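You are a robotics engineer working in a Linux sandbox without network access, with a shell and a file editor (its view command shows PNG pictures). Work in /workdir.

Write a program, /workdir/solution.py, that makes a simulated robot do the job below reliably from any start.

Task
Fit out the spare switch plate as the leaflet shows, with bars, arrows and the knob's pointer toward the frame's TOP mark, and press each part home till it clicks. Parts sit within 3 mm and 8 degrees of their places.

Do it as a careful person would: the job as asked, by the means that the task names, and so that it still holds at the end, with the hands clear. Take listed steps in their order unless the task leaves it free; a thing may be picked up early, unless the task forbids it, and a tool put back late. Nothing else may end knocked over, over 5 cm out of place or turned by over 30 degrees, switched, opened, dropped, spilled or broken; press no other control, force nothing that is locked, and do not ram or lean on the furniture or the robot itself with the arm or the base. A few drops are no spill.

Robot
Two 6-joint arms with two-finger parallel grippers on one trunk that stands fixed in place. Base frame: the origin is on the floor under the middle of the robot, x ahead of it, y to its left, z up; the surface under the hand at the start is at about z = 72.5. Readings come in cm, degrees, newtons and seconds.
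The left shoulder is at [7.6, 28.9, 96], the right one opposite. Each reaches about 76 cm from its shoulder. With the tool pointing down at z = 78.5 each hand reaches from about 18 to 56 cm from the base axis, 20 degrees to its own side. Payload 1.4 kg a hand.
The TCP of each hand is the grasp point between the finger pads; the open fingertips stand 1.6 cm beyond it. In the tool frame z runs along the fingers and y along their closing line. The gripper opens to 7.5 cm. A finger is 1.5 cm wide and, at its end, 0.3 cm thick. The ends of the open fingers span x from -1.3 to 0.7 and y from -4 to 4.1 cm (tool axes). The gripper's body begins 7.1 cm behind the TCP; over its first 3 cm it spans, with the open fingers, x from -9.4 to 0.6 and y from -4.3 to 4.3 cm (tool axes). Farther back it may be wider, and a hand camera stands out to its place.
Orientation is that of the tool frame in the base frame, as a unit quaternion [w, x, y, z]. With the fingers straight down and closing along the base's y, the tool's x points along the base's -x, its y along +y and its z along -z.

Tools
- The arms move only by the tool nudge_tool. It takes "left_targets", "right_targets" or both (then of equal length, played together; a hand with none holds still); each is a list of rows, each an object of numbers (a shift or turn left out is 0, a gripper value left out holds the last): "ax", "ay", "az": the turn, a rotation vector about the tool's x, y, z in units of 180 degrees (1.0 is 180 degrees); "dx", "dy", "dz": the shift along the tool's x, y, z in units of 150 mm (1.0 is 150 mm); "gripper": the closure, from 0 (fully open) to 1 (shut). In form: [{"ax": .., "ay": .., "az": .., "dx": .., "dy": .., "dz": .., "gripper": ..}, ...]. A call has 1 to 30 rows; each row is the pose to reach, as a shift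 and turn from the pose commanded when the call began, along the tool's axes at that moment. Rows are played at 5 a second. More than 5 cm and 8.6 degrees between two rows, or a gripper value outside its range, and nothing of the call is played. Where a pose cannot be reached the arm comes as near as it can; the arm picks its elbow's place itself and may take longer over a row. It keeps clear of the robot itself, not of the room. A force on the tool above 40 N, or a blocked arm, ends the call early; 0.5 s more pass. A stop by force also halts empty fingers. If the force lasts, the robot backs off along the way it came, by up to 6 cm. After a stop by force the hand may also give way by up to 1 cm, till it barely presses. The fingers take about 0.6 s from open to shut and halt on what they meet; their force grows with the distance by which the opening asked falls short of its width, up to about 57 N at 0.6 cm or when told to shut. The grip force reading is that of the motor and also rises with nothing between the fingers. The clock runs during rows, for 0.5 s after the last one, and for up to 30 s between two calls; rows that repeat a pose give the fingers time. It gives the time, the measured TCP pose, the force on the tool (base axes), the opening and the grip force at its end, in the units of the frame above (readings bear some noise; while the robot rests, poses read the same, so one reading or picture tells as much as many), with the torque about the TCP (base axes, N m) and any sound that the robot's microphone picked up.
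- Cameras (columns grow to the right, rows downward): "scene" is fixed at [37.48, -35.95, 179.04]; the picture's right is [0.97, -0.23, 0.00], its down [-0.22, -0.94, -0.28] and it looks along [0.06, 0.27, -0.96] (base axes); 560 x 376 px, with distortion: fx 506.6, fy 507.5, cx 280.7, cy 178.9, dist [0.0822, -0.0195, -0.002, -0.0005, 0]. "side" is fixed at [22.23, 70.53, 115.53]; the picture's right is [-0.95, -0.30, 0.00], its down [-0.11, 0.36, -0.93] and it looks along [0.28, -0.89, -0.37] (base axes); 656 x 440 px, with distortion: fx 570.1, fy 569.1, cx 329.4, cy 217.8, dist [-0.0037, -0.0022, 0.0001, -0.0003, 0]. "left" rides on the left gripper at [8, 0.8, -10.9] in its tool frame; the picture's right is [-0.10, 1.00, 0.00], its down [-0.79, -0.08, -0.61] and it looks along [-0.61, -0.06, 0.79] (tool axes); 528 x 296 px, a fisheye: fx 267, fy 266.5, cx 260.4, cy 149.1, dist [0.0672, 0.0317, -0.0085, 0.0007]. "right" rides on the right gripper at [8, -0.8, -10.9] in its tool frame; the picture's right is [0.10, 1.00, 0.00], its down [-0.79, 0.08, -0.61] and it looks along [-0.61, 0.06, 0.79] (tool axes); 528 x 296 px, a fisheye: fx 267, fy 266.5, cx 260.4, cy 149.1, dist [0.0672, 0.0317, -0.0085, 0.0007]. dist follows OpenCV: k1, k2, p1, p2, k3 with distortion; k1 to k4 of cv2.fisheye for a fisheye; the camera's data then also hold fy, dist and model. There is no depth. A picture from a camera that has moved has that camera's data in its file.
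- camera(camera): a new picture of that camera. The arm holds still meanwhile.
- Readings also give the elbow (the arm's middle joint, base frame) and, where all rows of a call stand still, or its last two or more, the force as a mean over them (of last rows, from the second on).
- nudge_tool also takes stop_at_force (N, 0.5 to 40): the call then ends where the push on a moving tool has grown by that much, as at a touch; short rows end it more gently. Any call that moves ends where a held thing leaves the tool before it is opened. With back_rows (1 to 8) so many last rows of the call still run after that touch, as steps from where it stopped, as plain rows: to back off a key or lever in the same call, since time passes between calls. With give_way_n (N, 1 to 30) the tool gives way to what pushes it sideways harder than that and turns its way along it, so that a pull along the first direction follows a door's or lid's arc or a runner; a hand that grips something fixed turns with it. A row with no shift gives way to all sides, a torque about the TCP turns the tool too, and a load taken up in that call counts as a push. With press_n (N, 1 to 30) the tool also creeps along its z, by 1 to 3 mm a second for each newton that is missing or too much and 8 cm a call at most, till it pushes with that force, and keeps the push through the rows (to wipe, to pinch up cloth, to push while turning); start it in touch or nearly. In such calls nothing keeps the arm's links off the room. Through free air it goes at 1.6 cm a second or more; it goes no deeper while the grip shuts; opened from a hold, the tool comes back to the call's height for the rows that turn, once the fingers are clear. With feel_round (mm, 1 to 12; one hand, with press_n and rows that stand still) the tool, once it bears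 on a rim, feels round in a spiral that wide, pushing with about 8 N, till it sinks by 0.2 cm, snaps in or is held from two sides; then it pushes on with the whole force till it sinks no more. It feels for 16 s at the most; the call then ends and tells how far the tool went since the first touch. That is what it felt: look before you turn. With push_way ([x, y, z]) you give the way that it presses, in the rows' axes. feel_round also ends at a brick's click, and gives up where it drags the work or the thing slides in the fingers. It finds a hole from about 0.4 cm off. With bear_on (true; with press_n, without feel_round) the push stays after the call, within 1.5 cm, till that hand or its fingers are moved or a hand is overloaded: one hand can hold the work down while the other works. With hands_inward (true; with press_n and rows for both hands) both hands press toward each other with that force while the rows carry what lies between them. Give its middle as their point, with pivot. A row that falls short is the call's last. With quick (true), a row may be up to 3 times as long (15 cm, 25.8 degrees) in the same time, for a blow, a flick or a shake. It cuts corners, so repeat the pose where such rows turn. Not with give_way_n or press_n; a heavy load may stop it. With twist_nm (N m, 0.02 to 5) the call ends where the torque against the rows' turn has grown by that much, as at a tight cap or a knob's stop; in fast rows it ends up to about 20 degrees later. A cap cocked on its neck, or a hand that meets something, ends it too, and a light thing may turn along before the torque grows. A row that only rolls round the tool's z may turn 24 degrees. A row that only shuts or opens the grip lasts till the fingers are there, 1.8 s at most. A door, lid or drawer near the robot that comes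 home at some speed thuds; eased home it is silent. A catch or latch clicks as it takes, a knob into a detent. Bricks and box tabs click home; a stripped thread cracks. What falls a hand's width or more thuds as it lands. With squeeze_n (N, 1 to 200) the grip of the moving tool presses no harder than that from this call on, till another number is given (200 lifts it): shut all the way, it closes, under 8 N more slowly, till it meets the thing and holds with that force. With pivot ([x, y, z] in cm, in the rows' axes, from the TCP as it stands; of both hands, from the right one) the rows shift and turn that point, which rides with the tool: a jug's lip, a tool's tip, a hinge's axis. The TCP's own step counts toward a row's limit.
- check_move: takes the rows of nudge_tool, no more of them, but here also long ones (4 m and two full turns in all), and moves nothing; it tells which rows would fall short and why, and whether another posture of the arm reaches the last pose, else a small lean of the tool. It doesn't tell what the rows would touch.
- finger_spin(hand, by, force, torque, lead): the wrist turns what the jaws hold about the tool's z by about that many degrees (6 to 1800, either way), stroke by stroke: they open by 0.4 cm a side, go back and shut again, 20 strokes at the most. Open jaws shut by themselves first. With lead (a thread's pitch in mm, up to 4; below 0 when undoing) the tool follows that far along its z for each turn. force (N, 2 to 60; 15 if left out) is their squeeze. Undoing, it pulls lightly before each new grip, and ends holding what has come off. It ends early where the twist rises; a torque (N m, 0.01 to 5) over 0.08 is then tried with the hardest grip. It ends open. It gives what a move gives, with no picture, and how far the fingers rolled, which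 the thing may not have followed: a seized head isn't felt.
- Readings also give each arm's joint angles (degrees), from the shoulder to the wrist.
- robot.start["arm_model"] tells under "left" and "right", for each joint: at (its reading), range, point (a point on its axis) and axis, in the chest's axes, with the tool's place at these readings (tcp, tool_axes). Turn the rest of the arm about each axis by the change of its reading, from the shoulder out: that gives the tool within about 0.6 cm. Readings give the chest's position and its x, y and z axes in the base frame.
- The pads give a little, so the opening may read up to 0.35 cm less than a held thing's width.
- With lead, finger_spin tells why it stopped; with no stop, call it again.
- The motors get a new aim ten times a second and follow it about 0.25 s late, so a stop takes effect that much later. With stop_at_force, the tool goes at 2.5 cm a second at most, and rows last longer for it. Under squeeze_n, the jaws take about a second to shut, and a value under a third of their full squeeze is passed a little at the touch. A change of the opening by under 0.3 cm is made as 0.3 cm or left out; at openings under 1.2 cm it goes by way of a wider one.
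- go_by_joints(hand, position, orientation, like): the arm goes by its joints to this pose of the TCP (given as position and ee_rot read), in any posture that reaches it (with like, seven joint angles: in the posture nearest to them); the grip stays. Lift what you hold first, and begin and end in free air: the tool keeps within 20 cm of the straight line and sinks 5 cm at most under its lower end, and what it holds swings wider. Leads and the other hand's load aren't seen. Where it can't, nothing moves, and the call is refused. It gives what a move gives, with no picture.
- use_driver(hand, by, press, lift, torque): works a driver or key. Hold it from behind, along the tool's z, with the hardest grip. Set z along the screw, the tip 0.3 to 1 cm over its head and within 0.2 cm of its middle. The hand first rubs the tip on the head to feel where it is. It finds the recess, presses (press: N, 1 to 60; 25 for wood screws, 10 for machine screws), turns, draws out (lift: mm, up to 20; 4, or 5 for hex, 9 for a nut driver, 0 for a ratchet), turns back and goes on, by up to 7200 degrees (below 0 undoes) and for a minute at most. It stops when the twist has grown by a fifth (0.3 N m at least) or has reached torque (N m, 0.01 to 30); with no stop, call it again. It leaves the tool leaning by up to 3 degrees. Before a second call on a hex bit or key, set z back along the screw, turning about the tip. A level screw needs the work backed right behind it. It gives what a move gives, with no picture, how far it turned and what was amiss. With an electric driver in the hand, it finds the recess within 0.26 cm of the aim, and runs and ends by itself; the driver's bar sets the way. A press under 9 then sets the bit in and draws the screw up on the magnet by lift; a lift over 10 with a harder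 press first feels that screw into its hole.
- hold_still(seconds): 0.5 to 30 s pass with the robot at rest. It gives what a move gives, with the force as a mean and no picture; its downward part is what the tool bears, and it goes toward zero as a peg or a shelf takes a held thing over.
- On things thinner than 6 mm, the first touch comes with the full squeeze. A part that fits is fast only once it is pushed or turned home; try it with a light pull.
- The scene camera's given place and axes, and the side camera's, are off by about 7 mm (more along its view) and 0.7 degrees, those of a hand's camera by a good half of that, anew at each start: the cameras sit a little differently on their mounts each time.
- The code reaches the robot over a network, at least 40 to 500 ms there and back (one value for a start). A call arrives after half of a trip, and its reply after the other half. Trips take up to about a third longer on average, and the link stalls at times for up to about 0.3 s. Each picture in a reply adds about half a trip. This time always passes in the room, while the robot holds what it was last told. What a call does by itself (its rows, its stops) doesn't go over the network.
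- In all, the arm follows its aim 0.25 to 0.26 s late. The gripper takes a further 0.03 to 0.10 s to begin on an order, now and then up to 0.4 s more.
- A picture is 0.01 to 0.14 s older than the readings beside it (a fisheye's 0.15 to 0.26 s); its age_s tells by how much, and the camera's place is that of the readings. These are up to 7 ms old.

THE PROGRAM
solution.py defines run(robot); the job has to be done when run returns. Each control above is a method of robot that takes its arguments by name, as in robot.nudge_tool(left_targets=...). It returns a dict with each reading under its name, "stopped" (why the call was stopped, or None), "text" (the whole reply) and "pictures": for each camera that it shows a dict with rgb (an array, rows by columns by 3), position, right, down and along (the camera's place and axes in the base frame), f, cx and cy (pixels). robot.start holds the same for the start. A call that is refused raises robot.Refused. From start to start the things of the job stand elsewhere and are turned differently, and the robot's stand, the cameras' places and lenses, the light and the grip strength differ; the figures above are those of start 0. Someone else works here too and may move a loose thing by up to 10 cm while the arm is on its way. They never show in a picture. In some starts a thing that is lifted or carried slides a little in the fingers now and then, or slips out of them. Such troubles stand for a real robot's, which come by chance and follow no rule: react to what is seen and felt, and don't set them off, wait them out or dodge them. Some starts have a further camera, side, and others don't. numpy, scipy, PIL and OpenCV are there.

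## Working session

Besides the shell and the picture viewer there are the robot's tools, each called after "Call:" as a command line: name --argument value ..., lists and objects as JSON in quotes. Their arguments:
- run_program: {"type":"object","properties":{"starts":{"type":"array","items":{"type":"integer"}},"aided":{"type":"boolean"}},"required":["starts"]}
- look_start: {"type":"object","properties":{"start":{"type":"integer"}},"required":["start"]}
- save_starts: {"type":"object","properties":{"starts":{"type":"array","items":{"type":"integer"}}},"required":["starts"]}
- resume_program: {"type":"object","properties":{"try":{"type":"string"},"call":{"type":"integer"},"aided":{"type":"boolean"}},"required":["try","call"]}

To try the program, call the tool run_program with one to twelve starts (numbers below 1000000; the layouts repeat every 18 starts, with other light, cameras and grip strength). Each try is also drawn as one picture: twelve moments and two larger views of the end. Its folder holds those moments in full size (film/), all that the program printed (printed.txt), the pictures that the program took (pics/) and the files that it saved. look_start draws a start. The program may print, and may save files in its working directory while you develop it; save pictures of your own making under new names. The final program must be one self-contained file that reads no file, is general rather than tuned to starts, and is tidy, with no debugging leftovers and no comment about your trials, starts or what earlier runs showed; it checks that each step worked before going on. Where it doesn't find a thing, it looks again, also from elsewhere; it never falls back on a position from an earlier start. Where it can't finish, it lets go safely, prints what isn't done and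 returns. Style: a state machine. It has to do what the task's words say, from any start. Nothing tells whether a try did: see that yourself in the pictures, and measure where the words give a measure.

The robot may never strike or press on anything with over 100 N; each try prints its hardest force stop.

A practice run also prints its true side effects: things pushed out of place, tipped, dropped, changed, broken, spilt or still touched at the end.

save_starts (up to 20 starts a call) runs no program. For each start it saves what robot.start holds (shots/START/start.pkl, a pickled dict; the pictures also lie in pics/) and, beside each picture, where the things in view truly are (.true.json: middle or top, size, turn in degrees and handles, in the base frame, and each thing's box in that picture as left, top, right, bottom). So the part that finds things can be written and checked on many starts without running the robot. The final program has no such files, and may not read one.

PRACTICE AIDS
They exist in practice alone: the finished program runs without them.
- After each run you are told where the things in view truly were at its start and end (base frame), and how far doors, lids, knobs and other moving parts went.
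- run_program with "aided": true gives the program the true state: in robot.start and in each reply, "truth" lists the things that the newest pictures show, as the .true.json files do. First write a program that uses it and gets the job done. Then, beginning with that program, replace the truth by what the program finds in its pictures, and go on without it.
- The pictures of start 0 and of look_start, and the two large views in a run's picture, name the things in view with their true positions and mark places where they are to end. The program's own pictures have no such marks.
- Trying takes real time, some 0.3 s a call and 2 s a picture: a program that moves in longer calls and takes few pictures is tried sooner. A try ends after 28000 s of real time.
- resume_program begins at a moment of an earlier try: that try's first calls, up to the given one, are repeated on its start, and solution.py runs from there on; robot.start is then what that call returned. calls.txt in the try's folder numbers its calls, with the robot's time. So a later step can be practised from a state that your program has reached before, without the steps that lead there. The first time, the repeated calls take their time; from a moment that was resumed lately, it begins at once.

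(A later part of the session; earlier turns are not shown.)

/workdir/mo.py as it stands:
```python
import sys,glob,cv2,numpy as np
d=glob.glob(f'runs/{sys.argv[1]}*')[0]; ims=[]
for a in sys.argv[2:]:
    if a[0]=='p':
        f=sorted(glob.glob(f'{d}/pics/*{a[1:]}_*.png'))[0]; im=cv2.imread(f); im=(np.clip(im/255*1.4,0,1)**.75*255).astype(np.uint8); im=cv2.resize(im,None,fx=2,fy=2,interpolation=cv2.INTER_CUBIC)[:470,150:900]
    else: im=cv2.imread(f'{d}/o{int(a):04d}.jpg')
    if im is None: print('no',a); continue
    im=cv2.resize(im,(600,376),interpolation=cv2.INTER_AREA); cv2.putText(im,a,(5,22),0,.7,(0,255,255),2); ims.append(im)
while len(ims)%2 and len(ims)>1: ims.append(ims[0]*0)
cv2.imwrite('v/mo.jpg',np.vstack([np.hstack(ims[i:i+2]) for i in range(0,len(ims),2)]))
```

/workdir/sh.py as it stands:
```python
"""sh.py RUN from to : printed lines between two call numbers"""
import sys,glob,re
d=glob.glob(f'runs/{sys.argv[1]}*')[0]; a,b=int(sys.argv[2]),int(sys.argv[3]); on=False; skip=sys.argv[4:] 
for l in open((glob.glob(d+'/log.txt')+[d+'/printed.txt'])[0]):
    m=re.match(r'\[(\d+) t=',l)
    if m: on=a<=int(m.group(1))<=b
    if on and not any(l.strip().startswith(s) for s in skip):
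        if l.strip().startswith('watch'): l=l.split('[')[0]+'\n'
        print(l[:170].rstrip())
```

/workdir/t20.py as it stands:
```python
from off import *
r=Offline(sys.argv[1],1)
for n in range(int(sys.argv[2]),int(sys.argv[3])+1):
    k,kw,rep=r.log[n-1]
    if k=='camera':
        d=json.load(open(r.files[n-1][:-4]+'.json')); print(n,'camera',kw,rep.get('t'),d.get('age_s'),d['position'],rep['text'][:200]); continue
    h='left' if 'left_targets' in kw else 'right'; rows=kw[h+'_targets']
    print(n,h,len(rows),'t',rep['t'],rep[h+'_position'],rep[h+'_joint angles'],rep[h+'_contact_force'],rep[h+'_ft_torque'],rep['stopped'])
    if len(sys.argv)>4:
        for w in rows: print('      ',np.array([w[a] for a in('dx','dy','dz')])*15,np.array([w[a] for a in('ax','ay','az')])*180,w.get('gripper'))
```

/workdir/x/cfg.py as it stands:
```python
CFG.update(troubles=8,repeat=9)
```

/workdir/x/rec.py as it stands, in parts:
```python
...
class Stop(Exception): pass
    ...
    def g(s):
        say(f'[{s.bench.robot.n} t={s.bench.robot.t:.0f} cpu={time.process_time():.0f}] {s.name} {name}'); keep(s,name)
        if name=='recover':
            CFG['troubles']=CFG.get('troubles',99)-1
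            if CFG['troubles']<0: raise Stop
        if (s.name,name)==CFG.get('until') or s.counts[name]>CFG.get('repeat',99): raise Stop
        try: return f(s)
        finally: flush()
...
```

```bash
cd /workdir; python3 sh.py 029_start23 308 335 recheck settle| cut -c1-200 | head -50; python3 t20.py 029_start23 318 330;  python3 mo.py 029_start37 347 351 353 357
```

```text
[316 t=642 cpu=57] blank press
    tips right [ 35.62  64.88  47.26  59.5   12.35 -52.13]
    bearing [0.94] 703
    in line or loose [(0.95, 0.98), (0.94, 0.97)] [ 0.01 -0.04  1.49 -3.07 -0.44  0.38] [-0.02 -0.01  1.5   2.42  0.44 -0.14]
    inspect blank 0.95 0.98 114 [ 0.01 -0.04  1.49 -3.15 -0.37  0.37]
    press 5 [48.23 -0.4  78.47] [-5.2, -2.4, 4.6] 0
    press 11 [48.01 -0.44 77.92] [2.3, 1.5, 9.0] 0
    press 16 [47.9  -0.41 77.78] [2.5, 0.6, 14.3] 0
    press 20 [47.82 -0.38 77.66] [1.6, 0.7, 19.6] 0
    press 24 [47.73 -0.61 77.49] [2.3, 1.2, 23.6] 0
    ODD 326 {'heard': 'snap', 'stopped in row 2 (right hand)': 'the force on the tool passed its limit at 48 N (the readings are from after the stop); the commanded pose
[328 t=658 cpu=59] blank check
    bearing [0.91] 766
    in line or loose [(0.96, 1.0), (0.93, 0.98)] [-0.04  0.01  0.19 -0.07  1.81  0.89] [-0.    0.04  0.25  0.4   1.83  0.51]
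    inspect blank 0.96 0.98 117 [-0.04  0.01  0.19 -0.1   1.9   0.94]
[330 t=660 cpu=60] blank choose
[330 t=660 cpu=60] cover survey
[331 t=660 cpu=61] cover look
    observe cover [('cover', 0.75, 0.92), ('cover', 0.75, 0.92)]
    around [('rest', 0.81, 167), ('frame', 0.47, 230), ('regulator', 0.68, 108)]
    camera [ 0.06 -0.01 -0.01 -0.   -0.2  -0.02]
[334 t=675 cpu=61] cover grasp
    pick left 2.2032572088794358 [-31.27  72.18  41.02  54.81   7.05  64.58] [-0.05  3.29 -0.04] [ 0.   -0.28 -0.96]
    observe cover [('cover', 0.75, 0.89)]
    around [('rest', 0.75, 63), ('frame', 0.47, 259), ('regulator', 0.7, 221)]
    camera [ 0.01 -0.02 -0.02 -0.29  0.04  0.02]
    gripped [ 0.08 -0.   -0.06] 2.1
318 camera {'camera': 'right'} None 0.244 [48.78, -10.24, 91.61] taken
319 right 4 t 648.4 [48.02, 0.28, 82.97] [35.6, 63.3, 0.0, 41.4, 66.7, 77.7, -52.3] [-1.3, -1.4, -0.7] [0.0, 0.02, 0.0] None
320 right 6 t 650.2 [48.15, 0.38, 80.46] [35.5, 63.2, 0.0, 47.3, 60.0, 77.5, -51.9] [2.2, 1.2, 4.3] [0.03, 0.02, 0.01] None
321 right 1 t 651.0 [48.11, 0.36, 80.44] [35.5, 63.3, 0.0, 47.1, 60.3, 77.3, -51.9] [-5.2, -2.4, 4.6] [0.06, 0.02, -0.03] None
322 right 3 t 652.2 [47.92, 0.33, 79.89] [35.5, 64.1, 0.0, 46.8, 60.5, 77.1, -52.0] [2.3, 1.5, 9.0] [0.01, -0.07, 0.01] None
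323 right 3 t 653.4 [47.81, 0.36, 79.76] [35.6, 64.2, 0.0, 47.0, 60.4, 77.1, -52.0] [2.5, 0.6, 14.3] [0.05, -0.07, 0.02] None
324 right 2 t 654.4 [47.74, 0.39, 79.64] [35.7, 64.5, 0.0, 46.5, 60.8, 77.1, -52.0] [1.6, 0.7, 19.6] [0.06, -0.07, 0.02] None
325 right 2 t 655.3 [47.67, 0.17, 79.47] [35.5, 64.5, 0.0, 46.9, 60.8, 77.1, -52.1] [2.3, 1.2, 23.6] [0.08, 0.05, -0.01] None
326 right 2 t 656.4 [47.62, 0.14, 79.21] [35.5, 65.0, 0.0, 46.6, 61.0, 76.8, -52.2] [4.9, 3.6, 1.1] [-0.05, 0.05, -0.01] stopped in row 2 (right hand): the force on the tool passed its limit at 48 N (the readings are from after the stop); the commanded pose is now the measured one
327 right 1 t 657.2 [47.63, 0.12, 79.18] [35.4, 65.0, 0.0, 46.6, 61.0, 76.8, -52.2] [-2.0, -1.6, 1.5] [-0.02, -0.04, -0.02] None
328 right 4 t 658.5 [47.78, 0.02, 81.96] [35.5, 64.2, 0.0, 41.8, 66.6, 77.7, -52.1] [0.3, 0.2, -0.9] [0.06, -0.05, 0.03] None
329 right 4 t 660.5 [47.87, 0.03, 82.41] [35.5, 64.0, 0.0, 41.2, 67.2, 77.8, -52.0] [-0.4, -0.7, -0.2] [0.02, -0.02, 0.0] None
330 camera {'camera': 'right'} None 0.246 [48.58, -10.46, 90.91] taken
```

View /workdir/v/mo.jpg

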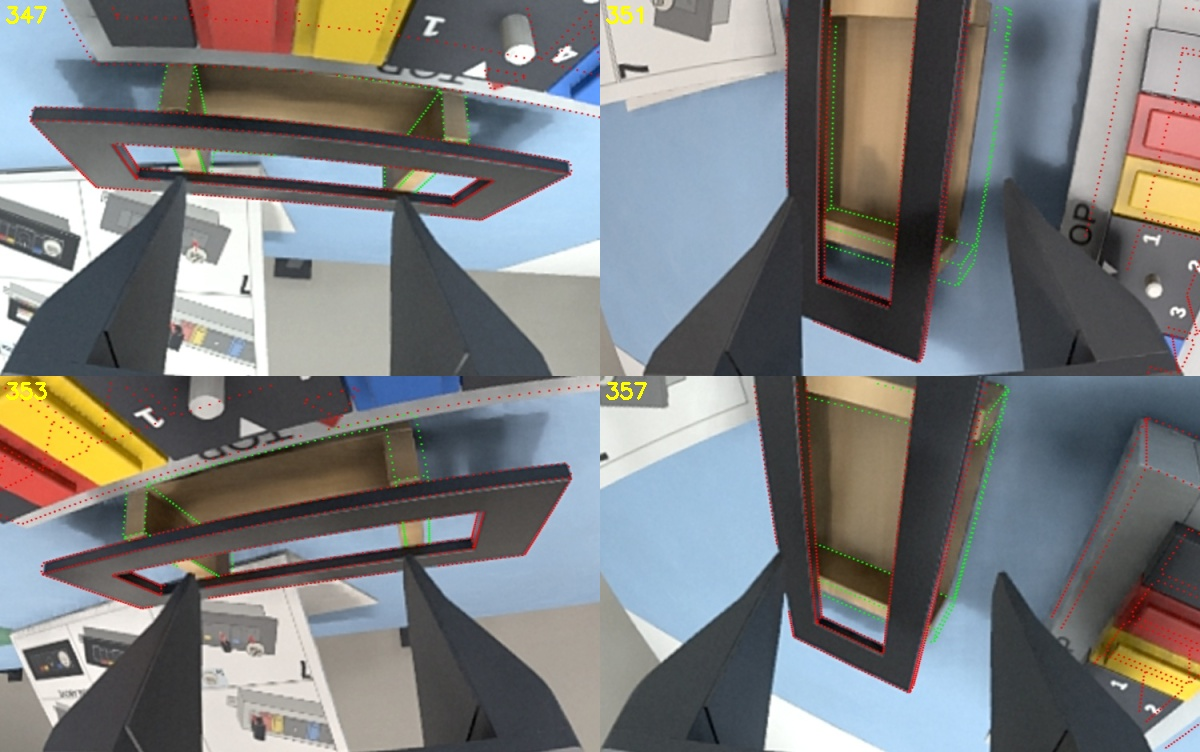

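```bash
cd /workdir; cat > t30.py <<'E'
"""grip errors: planned grip against first measurement"""
import glob,re,sys,os
for d in sorted(glob.glob(f'/workdir/runs/{sys.argv[1]}*')):
    if not os.path.exists(d+'/log.txt'): continue
    L=open(d+'/log.txt').read().split('\n')
    for i,l in enumerate(L):
        m=re.match(r'\[(\d+) .*\] (.*) grasp$',l)
        if m and m.group(2).split()[-1] in sys.argv[2:]:
            blk=L[i+1:i+16]; g=lambda w:next((x.strip() for x in blk if x.strip().startswith(w)),'')
            if g('gripped'): print(d[-7:],m.group(1),m.group(2),re.sub(r'(\.\d)\d+ \[',r'\1 [',g('pick')[5:],1).split('] ')[0]+']',g('pick').split('[')[-1],'|',g('camera')[7:26],'|',g('gripped')[8:],'|',g('held').split('] ',1)[-1])
E
python3 t30.py 02[89] cover rocker | cut -c1-230
```

```text
start20 364 cover left 2.1 [ -1.16  67.36  48.5   55.72  -0.17 -93.71] -0.   -0.14 -0.99] | [ 0.02  0.02 -0.02  | [0.02 0.06 0.07] 2.05 | [-0.    0.04 -0.14 -0.56  0.4  -0.02] 2.05
start20 432 cover left 2.2 [ -3.89  38.63 100.44  29.42  -2.39 -87.07]  0.    0.28 -0.96] | [ 0.07 -0.03  0.23  | [-0.05  0.07  0.12] 2.09 | [ 0.06  0.06  0.08  5.08 -1.51  1.1 ] 2.02
start20 507 blue rocker right 2.1 [12.67 76.38 37.94 26.29  8.07 -6.71] -0.    0.61  0.79] | [-0.04 -0.02  0.01  | [ 0.04 -0.11 -0.02] 2.02 | [ 0.08  0.    0.09  0.04  4.01 -0.04] 2.02
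start20 524 blue rocker left 4.4 [-39.12  48.02  92.56  38.77  -0.75 -66.91]  0.  0. -1.] | [-0.01  0.01 -0.06  | [-0.03 -0.   -0.08] 4.31 | [-0.04 -0.05 -0.    0.01  0.4  -0.29] 4.31
start20 620 blue rocker left 4.4 [-51.83  46.44  95.7   37.24  -0.94 100.71]  0.  0. -1.] | [-0.04  0.04 -0.14  | [ 0.03  0.02 -0.05] 4.31 | [-0.04 -0.07 -0.02  0.53  0.14 -0.13] 4.31
start21 292 cover left 2.2 [ -18.18   72.15   43.03   51.3     0.4  -111.03]  0.13  0.27 -0.95] | [-0.02  0.   -0.1   | [ 0.06 -0.03 -0.14] 2.08 | [-0.01  0.02 -0.02 -0.26  0.39  0.41] 2.08
start21 327 blue rocker right 2.1 [-5.1  60.48 66.42 20.43  1.42 -1.22]  0.    0.5  -0.87] | [ 0.05  0.04  0.02  | [ 0.08  0.   -0.1 ] 2.04 | [-0.02  0.13 -0.05 -0.73 -2.46 -0.49] 2.04
start21 424 blue rocker left 4.4 [-52.9   48.94  93.32  39.87   8.45 100.15]  0.13  0.   -0.99] | [ 0.   -0.01  0.08  | [-0.08 -0.05  0.16] 4.32 | [-0.11 -0.05 -0.02  0.29  3.35  0.3 ] 4.32
start21 501 yellow rocker right 2.1 [ 5.82 74.66 35.46 44.97 -2.7   9.21]  0.    0.38 -0.92] | [ 0.    0.05  0.05  | [-0.15  0.    0.02] 0.0 | 
start21 515 yellow rocker right 2.1 [ 6.06 75.15 34.31 45.49 -3.11  9.83]  0.    0.38 -0.92] | [ 0.01  0.    0.02  | [-0.09  0.04 -0.01] 2.04 | [ 0.11  0.06  0.07  0.46  0.4  -0.03] 2.04
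start21 557 red rocker right 4.4 [-12.14  78.34  38.53  50.61  30.56 108.28] -0.5   0.   -0.87] | [ 0.    0.01 -0.01  | [ 0.08 -0.02 -0.11] 4.76 | 
start21 569 red rocker right 2.1 [ 0.59 72.33 40.28 42.23 -1.2   5.01]  0.    0.38 -0.92] | [ 0.06  0.01  0.08  | [ 0.09 -0.03  0.1 ] 2.04 | [ 0.25  0.06  0.07 -0.62 -5.38 -1.36] 2.04
start21 586 red rocker right 4.4 [41.34 58.67 72.07 51.28  7.11 39.86] -0.13  0.   -0.99] | [ 0.   -0.02 -0.17  | [-0.06  0.08 -0.11] 4.32 | [ 0.03  0.07  0.03 -0.17  1.39 -0.19] 4.32
start23 334 cover left 2.2 [-31.27  72.18  41.02  54.81   7.05  64.58]  0.   -0.28 -0.96] | [ 0.01 -0.02 -0.02  | [ 0.08 -0.   -0.06] 2.1 | [-0.02 -0.01  0.02  0.44  1.32 -0.49] 2.1
start23 370 blue rocker right 4.4 [ 10.67  72.04  39.78  64.68   5.05 -49.95] -0.13 -0.   -0.99] | [ 0.08  0.05  0.08  | [ 0.04 -0.06 -0.04] 4.3 | [ 0.06  0.01  0.04  0.22  1.59 -0.11] 4.3
start23 388 blue rocker left 4.4 [-51.85  45.85  97.29  39.06  -0.58  99.19] -0.  0. -1.] | [-0.01  0.   -0.01  | [-0.03  0.11 -0.1 ] 4.3 | [-0.06 -0.   -0.04 -0.34  0.99  0.29] 4.3
start23 430 yellow rocker right 4.4 [ 13.5   74.13  38.08  48.5   20.95 -43.14] -0.5  -0.   -0.87] | [ 0.02  0.04  0.03  | [0.01 0.12 0.11] 4.32 | [-0.01  0.    0.    0.17  0.56  0.44] 4.32
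start23 471 red rocker right 4.4 [ 11.04  68.93  46.91  51.14  16.2  -47.04] -0.38 -0.   -0.92] | [ 0.05  0.03  0.09  | [-0.21 -0.09 -0.23] 4.3 | [-0.    0.    0.02  0.52  1.79 -0.63] 4.3
start24 341 cover left 2.2 [-23.36  64.8   54.97  41.08   1.41  79.9 ]  0.   -0.28 -0.96] | [-0.   -0.01 -0.03  | [ 0.09  0.13 -0.1 ] 2.08 | [-0.03  0.02 -0.1   0.63  1.53 -0.59] 2.08
start24 380 blue rocker right 4.4 [  6.41  76.64  33.01  68.    -6.62 -91.  ]  0.13  0.   -0.99] | [-0.08 -0.02 -0.1   | [-0.11 -0.05  0.03] 4.29 | [-0.02 -0.01  0.01  0.11  1.28 -0.43] 4.29
start24 399 blue rocker left 4.4 [-53.37  42.73 102.39  31.32  -1.13  95.17] -0.  0. -1.] | [ 0.   -0.02 -0.01  | [-0.    0.05  0.09] 4.32 | [-0.16  0.02 -0.09 -0.22  1.59  0.41] 4.32
start24 440 yellow rocker right 2.1 [10.36 62.48 58.88 41.27  0.35  2.73]  0.    0.26 -0.97] | [ 0.05  0.02 -0.02  | [-0.01  0.03  0.02] 2.0 | [ 0.06  0.01  0.03  0.11 -0.34  0.68] 2.0
start24 478 red rocker right 4.4 [  4.31  77.31  28.62  72.53  15.94 -93.42] -0.26 -0.   -0.97] | [-0.03 -0.02 -0.11  | [-0.05  0.02 -0.13] 4.29 | [ 0.04 -0.01  0.05 -0.22  1.71  0.04] 4.29
start25 318 cover left 2.1 [-17.91  63.06  57.11  53.32   3.22  66.54] -0.    0.14 -0.99] | [ 0.08 -0.03 -0.05  | [-0.04  0.18 -0.22] 2.06 | [-0.   -0.01 -0.05  0.67  0.29 -0.36] 2.06
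start25 356 blue rocker right 4.4 [-3.83 62.01 60.34 55.88 -1.48 78.29] -0.  0. -1.] | [ 0.11 -0.01  0.26  | [ 0.01 -0.05 -0.02] 4.32 | [ 0.05  0.04  0.03 -0.63  0.55  0.02] 4.32
start25 374 blue rocker left 4.4 [-53.56  54.05  80.78  45.75  -0.47  97.54]  0.  0. -1.] | [-0.03  0.01 -0.07  | [-0.01 -0.03 -0.06] 4.32 | [-0.   -0.07 -0.01  0.72  1.25  0.07] 4.32
start25 417 yellow rocker right 4.4 [ 18.3   67.98  48.74  61.74  -1.37 -79.44]  0.  0. -1.] | [ 0.06  0.    0.1   | [ 0.01 -0.06 -0.02] 4.32 | [ 0.01  0.    0.01  0.41  1.45 -0.36] 4.32
start25 434 yellow rocker left 4.4 [-53.82  53.53  81.84  45.35   0.1   96.13] -0.  0. -1.] | [-0.02 -0.   -0.06  | [ 0.06 -0.1  -0.14] 4.32 | [-0.02 -0.   -0.02 -0.39  1.38 -0.06] 4.32
start25 477 red rocker right 4.4 [  4.16  60.56  62.36  54.75  21.04 -93.89] -0.38 -0.   -0.92] | [ 0.1   0.02  0.19  | [ 0.    0.06 -0.  ] 4.29 | [ 0.    0.03 -0.    0.34 -0.11 -0.2 ] 4.29
start37 353 cover right 2.1 [ 29.5   76.1   35.22  36.05   2.62 -62.18] -0.26  0.39 -0.88] | [-0.08 -0.04 -0.32  | [ 0.07 -0.05  0.16] 0.0 | /workdir/t30.py:10: DeprecationWarning: 'count' is passed as positional argument
  if g('gripped'): print(d[-7:],m.group(1),m.group(2),re.sub(r'(\.\d)\d+ \[',r'\1 [',g('pick')[5:],1).split('] ')[0]+']',g('pick').split('[')[-1],'|',g('camera')[7:26],'|',g('gripped')[8:],'|',g('held').split('] ',1)[-1])
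```

```bash
cd /workdir; sed -n 76,241p src/p2.py
```

```text
    def outline(self, shape, T, grow):
        """Mask of the pixels that a shape covers, grown by some pixels."""
        mask = np.zeros_like(self.hidden)
        X = xf(inv(self.T) @ T, shape.edge)
        for k in range(len(shape.solids)):
            pixels = self.project(X[(shape.owner == k) & (X[:, 2] > 0.5)])
            if len(pixels) > 2:
                cv2.fillConvexPoly(mask, cv2.convexHull(pixels.round().astype(np.int32)), 1)
        return cv2.dilate(mask, np.ones((2 * grow + 1,) * 2, np.uint8))

    def slopes(self, pixels, normals, reach):
        """Offsets along the normals, and how steeply the colour changes there."""
        offsets = np.arange(-reach - 2.5, reach + 2.51, 0.5)
        across = normals[:, ::-1] * [1, -1]
        profile = np.mean([self.colours((pixels + t * across)[:, None] + offsets[:, None] * normals[:, None])
                           for t in (-1.5, -0.5, 0.5, 1.5)], axis=0)
        x = np.arange(-4, 5) * 0.5
        kernel = x * np.exp(-x * x / 1.28)
        slope = cv2.filter2D(profile, -1, (kernel / (kernel @ x))[None].astype(np.float32))
        return offsets[4:-4], np.linalg.norm(slope[:, 4:-4], axis=2)

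    def ridges(self):
        """For eight directions, how clearly each pixel lies on an edge that faces that way."""
        smooth = cv2.GaussianBlur(self.image, (0, 0), 0.9)
        du, dv = [cv2.Sobel(smooth, -1, *order, scale=0.125) for order in ((1, 0), (0, 1))]
        steep = np.array([np.linalg.norm(np.cos(a) * du + np.sin(a) * dv, axis=2) for a in np.arange(8) * np.pi / 8])
        clear = np.maximum(steep - 2 * np.roll(steep, 4, axis=0) - 1, 0) / (cv2.dilate(steep.max(0), np.ones((3, 3))) + 4)
        return np.array([cv2.GaussianBlur(layer, (0, 0), 1.0) for layer in clear]) * (self.hidden == 0)

    def edges(self, pixels, normals, reach):
        """Offset and strength of the likeliest edge along each normal."""
        offsets, steep = self.slopes(pixels, normals, reach)
        peak = (steep[:, 1:-1] >= steep[:, :-2]) & (steep[:, 1:-1] > steep[:, 2:])
        j = (peak * np.sqrt(steep[:, 1:-1]) * np.exp(-0.75 * (offsets[1:-1] / reach) ** 2)).argmax(1) + 1
        rows = np.arange(len(pixels))
        a, b, c = steep[rows, j - 1], steep[rows, j], steep[rows, j + 1]
        found = peak[rows, j - 1]
        return offsets[j] + found * 0.25 * (a - c) / np.minimum(a - 2 * b + c, -1e-6), found * b


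class Body:
    """A shape at a pose T. With a prior (information on a twist about a pivot) a fit may move it."""

    def __init__(self, shape, T, prior=None, pivot=None, held=False, measured=True):
        self.shape, self.T, self.prior, self.held, self.measured = shape, T, prior, held, measured
        self.start, self.pivot = T, pose(p=xf(T, shape.centre)) if pivot is None else pivot
        self.match, self.points = 0.0, 0

    def moved(self, T, angle=0):
        """The same body with the same prior at another pose, both turned about its z."""
        body = copy.copy(self)
        body.T, body.start = T @ turn('z', angle), self.start @ turn('z', angle)
        return body


def first_hits(scene, rays):
    """Distance, body, material and face normal that each ray meets in a list of (shape, pose in the camera)."""
    depth, body, solid = np.full(len(rays), 1e9), np.full(len(rays), -1), np.zeros(len(rays), int)
    material, normal = np.zeros(len(rays), int), np.zeros((len(rays), 3))
    for i, (shape, T) in enumerate(scene):
        centre = xf(T, shape.centre)
        near = np.flatnonzero(centre @ centre - np.maximum(rays @ centre, 0) ** 2 < shape.radius ** 2)
        if len(near):
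            t, k, n = shape.cast(inv(T)[:3, 3], rays[near] @ T[:3, :3])
            first = t < depth[near] - 1e-4
            near, k = near[first], k[first]
            depth[near], body[near], solid[near] = t[first], i, k
            material[near], normal[near] = shape.materials[k], n[first] @ T[:3, :3].T
    return depth, body, solid, material, normal


def visible_edges(view, scene, i, room=2.0):
    """Edge points of scene[i] that the picture shows clear of other edges, and the normals there."""
    shape, T = scene[i]
    facing = ((inv(T)[:3, 3] - shape.edge)[:, None] * shape.normals).sum(2) > 0
    index = np.flatnonzero(facing.any(1))
    X = xf(T, shape.edge[index])
    distance = np.linalg.norm(X, axis=1)
    pixels = view.project(X)
    along = view.project(X + 0.01 * shape.along[index] @ T[:3, :3].T) - pixels
    keep = view.shows(pixels) & (X[:, 2] > 1) & (np.linalg.norm(along, axis=1) > 0.002 * view.focal[0] / distance)
    index, distance, pixels, normals = index[keep], distance[keep], pixels[keep], unit(along[keep])[:, ::-1] * [-1, 1]
    if not len(index) or not shape.solids:
        return index, normals
    offsets = np.array([-room, -0.15, 0.15, room])
    hits = first_hits(scene, view.rays((pixels + offsets[:, None, None] * normals).reshape(-1, 2)))
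    depth, body, solid, material, normal = [hit.reshape((4, len(index)) + hit.shape[1:]) for hit in hits]
    pixel = distance / view.focal[0]

    def differ(a, b, parallel):
        step = np.abs(depth[a] - depth[b]) > 0.3 + 5 * pixel * abs(offsets[a] - offsets[b])
        bent = (normal[a] * normal[b]).sum(1) < parallel
        return (material[a] != material[b]) | (body[a] != body[b]) | ((body[a] >= 0) & (bent | step))

    own = (body == i) & (solid == shape.owner[index]) & (np.abs(depth - distance) < 0.1 + pixel)
    keep = (own[1] | own[2]) & differ(1, 2, 0.85) & (depth[1:3].min(0) > distance - 0.25 - pixel)
    keep &= ~differ(0, 1, 0.5) & ~differ(2, 3, 0.5)
    return index[keep], normals[keep]


def edge_rows(view, X, normals):
    """How far the edges at the points X (camera axes) move along their normals with a twist of these points."""
    here = view.project(X)
    g = np.stack([((view.project(X + 0.001 * e) - here) * normals).sum(1) for e in np.eye(3)], 1) / 0.001
    return np.c_[g, np.cross(X, g)]


def adjoint(T):
    """Takes a twist about T's origin, in T's axes, to the axes in which T is given."""
    R, p = T[:3, :3], T[:3, 3]
    return np.block([[R, np.cross(p, R.T).T], [np.zeros((3, 3)), R]])


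def fit(view, bodies, camera_prior=None, reaches=(5, 3, 2, 1.5), guess=None):
    """Moves the camera and the free bodies till their edges lie on the picture's. Held bodies ride with the camera.

    Each body is left with the share of its edges that were found. Returns what the picture tells of the camera's pose.
    """
    free = [body for body in bodies if body.prior is not None]
    start = view.T
    prior = np.zeros((6 + 6 * len(free),) * 2)
    for k, information in enumerate([1e10 * np.eye(6) if camera_prior is None else camera_prior] + [b.prior for b in free]):
        prior[6 * k:6 * k + 6, 6 * k:6 * k + 6] = information
    x = np.zeros(len(prior))
    if guess is not None:
        view.T, x[:6] = guess, between(start, guess)
    for k, body in enumerate(free, 1):
        x[6 * k:6 * k + 6] = between(body.pivot, body.T @ inv(body.start) @ body.pivot)

    def to_camera(body):
        return inv(start if body.held else view.T)

    for reach in reaches:
        scene = [(body.shape, to_camera(body) @ body.T) for body in bodies]
        found = []
        for i, body in enumerate(bodies):
            body.match, body.points = 0.0, 0
            index, normals = visible_edges(view, scene, i) if body.measured else ([], [])
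            if len(index) > 3:
                pixels = view.project(xf(scene[i][1], body.shape.edge[index]))
                offset, strength = view.edges(pixels, normals, reach)
                weight = np.clip((strength - 2.5) / 10, 0, 1) ** 2
                found.append((body, body.shape.edge[index], pixels + offset[:, None] * normals, normals, weight))
        for scale in (0.7 * reach, 0.4 * reach, 0.3 * reach):
            H, b = np.zeros_like(prior), np.zeros(len(x))
            for body, points, targets, normals, weight in found:
                X = xf(to_camera(body) @ body.T, points)
                error = ((targets - view.project(X)) * normals).sum(1)
                rows, J = edge_rows(view, X, normals), np.zeros((len(X), len(x)))
                if not body.held:
                    J[:, :6] = -rows
                w = weight / (1 + (error / scale) ** 2) ** 2 / 0.6 ** 2
                if body.prior is not None:
                    k = 6 + 6 * free.index(body)
                    J[:, k:k + 6] = rows @ adjoint(to_camera(body) @ body.pivot @ pose(p=x[k:k + 3]))
                H, b = H + J.T @ (w[:, None] * J), b + J.T @ (w * error)
                body.match, body.points = np.mean((np.abs(error) < 0.8) & (weight > 0.01)), len(X)
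            x += np.linalg.solve(H + prior, b - prior @ x)
            view.T = start @ twist(x[:6])
            for k, body in enumerate(free, 1):
                body.T = body.pivot @ twist(x[6 * k:6 * k + 6]) @ inv(body.pivot) @ body.start
    for body in bodies:
        if body.held:
            body.T = view.T @ inv(start) @ body.T
    return H[:6, :6] - H[:6, 6:] @ np.linalg.solve((H + prior)[6:, 6:], H[6:, :6])
```

```bash
cd /workdir; ls; wc -l src/*; cat go.sh build.sh ed.py
```

```text
__pycache__
base0.py
build.sh
cam8.pkl
camposes.pkl
colstat.py
dev.py
devfit.py
e1.py
e2.py
ed.py
f1.py
f2.py
f3.py
finger.npy
fit_fingers.py
gb.pkl
gb.py
geo.py
go.sh
kin_test.py
ks.py
lag.py
lag2.py
layouts.pkl
leaf.py
mkframes.py
mo.py
mont.py
mont2.py
mounts.pkl
o1.txt
o2.txt
off.py
pics
pm.py
pr.py
runs
scenecam.pkl
sh.py
shots
show.py
sm.py
solution.py
src
start0
t1.py
t10.py
t11.py
t12.py
t13.py
t14.py
t15.py
t16.py
t17.py
t18.py
t19.py
t2.py
t20.py
t21.py
t22.py
t23.py
t24.py
t25.py
t26.py
t27.py
t28.py
t29.py
t3.py
t30.py
t4.py
t5.py
t6.py
t7.py
t8.py
t9.py
tp.py
tq.py
v
x
  221 src/p1.py
  119 src/p1b.py
  241 src/p2.py
  101 src/p3.py
  209 src/p4.py
  160 src/p5.py
  222 src/p5b.py
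  289 src/p6.py
  302 src/p7.py
 1864 total
#!/bin/bash
# go.sh "python dict items for CFG"
cd /workdir; echo "CFG.update($1)" > x/cfg.py; ./build.sh x/rec.py x/cfg.py; date
#!/bin/bash
# build.sh [extra files]: solution.py = src/p*.py + extras
cd /workdir; cat $(ls src/p*.py | LC_ALL=C sort) "$@" > solution.py; python3 -m py_compile solution.py && wc -l solution.py
def sub(f,a,b,n=1):
    f='/workdir/src/'+f+'.py'; s=open(f).read(); assert s.count(a)>=1,(f,a); open(f,'w').write(s.replace(a,b) if n==0 else s.replace(a,b,n))
def swap(f,a,b,new):
    """replace from the start of a up to (not including) b"""
    f='/workdir/src/'+f+'.py'; s=open(f).read(); i=s.index(a); j=s.index(b,i+1) if b else len(s); open(f,'w').write(s[:i]+new+s[j:])
```

```bash
cd /workdir; cat src/p5.py
```

```text
# ---------------------------------------------------------------- the arms

class Rig:
    """Kalman filter on the errors of the robot, in a world that is tied to the frame.

    The robot's stand has a shift and a turn. Each arm has joint offsets, a shift of its shoulder, a twist of its
    camera, and further joint offsets that hold only near one posture.
    """
    JOINTS, SHOULDER, MOUNT, LOCAL = np.arange(6), np.arange(6, 9), np.arange(9, 15), np.arange(15, 21)
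    LOCAL_SPREAD = np.array([0.1, 0.15, 0.2, 0.25, 0.3, 0.3])
    FIRST = {'left': 3, 'right': 24}

    def __init__(self):
        arm = np.r_[0.7, 1.2, 1.5, 2.5, 2.0, 2.5, 0.7, 0.5, 0.35, 0.25, 0.25, 0.45, [0.008] * 3, self.LOCAL_SPREAD]
        self.x, self.P = np.zeros(45), np.diag(np.r_[1.8, 1.8, 0.5, arm, arm] ** 2)
        self.postures = {}

    def errors(self, hand, x=None):
        """Pose of the arm's base, offsets of its joints, and the camera's pose on the tool."""
        x = self.x if x is None else x
        own = x[self.FIRST[hand]:]
        base = shift(x[0], x[1]) @ turn('z', x[2]) @ pose(p=own[self.SHOULDER])
        return base, own[self.JOINTS] + own[self.LOCAL], MOUNTS[hand] @ twist(own[self.MOUNT])

    def tool(self, hand, q, x=None):
        base, offsets, _ = self.errors(hand, x)
        return base @ forward(hand, q + offsets)

    def camera(self, hand, q, x=None):
        return self.tool(hand, q, x) @ self.errors(hand, x)[2]

    def joints(self, hand, T):
        """The joint angles to ask for, to bring the tool truly to these poses."""
        base, offsets, _ = self.errors(hand)
        return joints(hand, inv(base) @ T) - offsets

    def move_on(self, hand, q):
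        """Forgets as much of the local offsets as the posture has changed."""
        kept = 0.9 * np.exp(-np.linalg.norm(q - self.postures.get(hand, q)) / 30)
        self.postures[hand], local = q, self.FIRST[hand] + self.LOCAL
        self.x[local] *= kept
        self.P[local] *= kept
        self.P[:, local] *= kept
        self.P[local, local] += (1 - kept ** 2) * self.LOCAL_SPREAD ** 2

    def doubt(self, hand):
        """Allows for larger local offsets than usual."""
        local = self.FIRST[hand] + self.LOCAL
        self.P[local, local] += (3 * self.LOCAL_SPREAD) ** 2

    def expect(self, model):
        """The pose that a model of the errors gives, its Jacobian and its information."""
        T = model(self.x)
        J = np.array([between(T, model(self.x + step)) for step in 1e-4 * np.eye(len(self.x))]).T / 1e-4
        return T, J, np.linalg.inv(J @ self.P @ J.T + 1e-10 * np.eye(6))

    def learn(self, model, T, information):
        """Takes in a pose that was fitted under the model's own prior, and what the picture told of it."""
        _, J, prior = self.expect(model)
        gain = self.P @ J.T @ prior
        for _ in range(3):
            self.x = self.x + gain @ between(model(self.x), T)
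        information = information @ np.linalg.inv(np.eye(6) + np.linalg.inv(sigmas(*[0.04] * 3, *[0.12] * 3)) @ information)
        self.P = self.P - gain @ (np.linalg.inv(prior) - np.linalg.inv(prior + information)) @ gain.T


class Trouble(Exception):
    """A step did not work."""


def paced(hand, path, length, angle):
    """As few of a dense path's postures as keep each row within a length and an angle."""
    path = within_limits(path)
    poses = forward(hand, path)
    steps = inv(poses[:-1]) @ poses[1:]
    turns = np.maximum(np.degrees(np.linalg.norm(rotvec(steps[:, :3, :3]), axis=1)), np.abs(np.diff(path, axis=0)).max(1))
    costs = np.maximum(np.linalg.norm(steps[:, :3, 3], axis=1) / length, turns / angle)
    spent = np.r_[0, np.cumsum(costs + 1e-9)]
    marks = np.linspace(0, spent[-1], int(spent[-1]) + 2)[1:]
    return np.stack([np.interp(marks, spent, joint) for joint in path.T], 1)


class Arm:
    """One arm. Poses that it takes and gives are true ones, as far as the rig knows."""
    SHAKE = np.outer(np.repeat([0.6, -0.48, 0.36, -0.26, 0.17, -0.09, 0], 2), [0.7, 1, -1, 1, 1, 1])

    def __init__(self, robot, rig, hand):
        self.robot, self.rig, self.hand, self.clicks = robot, rig, hand, 0
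        self.note(robot.start)
        self.aim = self.q

    def note(self, reply):
        w, x, y, z = reply[self.hand + '_ee_rot']
        self.q = joints(self.hand, pose(Rotation.from_quat([x, y, z, w]).as_matrix(), reply[self.hand + '_position']))
        self.opening, self.reply = reply[self.hand + '_gripper_width'], reply
        self.clicks += any(sound in str(reply.get('heard')) for sound in ('snap', 'click'))

    @property
    def tool(self):
        return self.rig.tool(self.hand, self.q)

    @property
    def aimed(self):
        return self.rig.tool(self.hand, self.aim)

    def play(self, path, opening=None, lag=3.0):
        """Plays postures as rows. If the arm is stopped or lags too far, it aims at where it has got to."""
        for first in range(0, len(path), 30):
            part = within_limits(np.array(path[first:first + 30]))
            start = forward(self.hand, self.aim)
            rows = [dict(zip(('dx', 'dy', 'dz', 'ax', 'ay', 'az'), (between(start, T) / np.repeat([15, np.pi], 3)).tolist()))
                    for T in forward(self.hand, part)]
            if opening is not None:
                rows = [dict(row, gripper=float(np.clip(1 - opening / 7.5, 0, 1))) for row in rows]
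            self.note(self.robot.nudge_tool(**{self.hand + '_targets': rows}))
            self.aim = part[-1]
            if self.reply['stopped'] or apart(self.aimed, self.tool)[0] > lag:
                self.aim = self.q
                raise Trouble(self.reply['stopped'] or f'the {self.hand} arm fell short')

    def straight(self, A, B):
        """Dense postures along the straight way between two poses."""
        return self.rig.joints(self.hand, A @ twist(np.linspace(0, 1, 25)[:, None] * between(A, B)))

    def line(self, *poses, step=2.0, shake=0.0):
        """Goes straight from pose to pose. A fading shake at the end frees the joints from their friction."""
        legs = [paced(self.hand, self.straight(A, B), step, 5) for A, B in zip((self.aimed,) + poses, poses)]
        self.play(np.vstack(legs + [legs[-1][-1] + shake * self.SHAKE] * bool(shake)))

    def settle(self, T, within=0.3):
        """Goes the short way to a pose in free air, and takes the place where it comes to rest for its aim."""
        for _ in range(4):
            self.line(T, step=1.2, shake=0.9)
            self.aim = self.q
            miss = apart(T, self.tool)[0]
            LOG.append(('settle', (T - self.tool)[:3, 3]))
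            if not within < miss < 1:
                break

    def relax(self):
        """Takes back whatever the arm presses with."""
        self.play(paced(self.hand, np.linspace(self.aim, self.q, 25), 2.5, 6))

    def press(self, point, forces):
        """Presses straight down with a point of the tool, harder and harder till it clicks. Tells whether it did."""
        clicks = self.clicks
        with contextlib.suppress(Trouble):
            for force in forces:
                aim = pushing(self.hand, self.q, point, -force * UP)
                self.play(paced(self.hand, np.linspace(self.aim, aim, 25), 1.2, 4), lag=np.inf)
                LOG.append(('press', force, xf(self.tool, point), self.reply[self.hand + '_contact_force'], self.clicks - clicks))
                if self.clicks > clicks:
                    break
        self.relax()
        return self.clicks > clicks

    def grip(self, opening):
        self.play([self.aim] * 4, opening)
```

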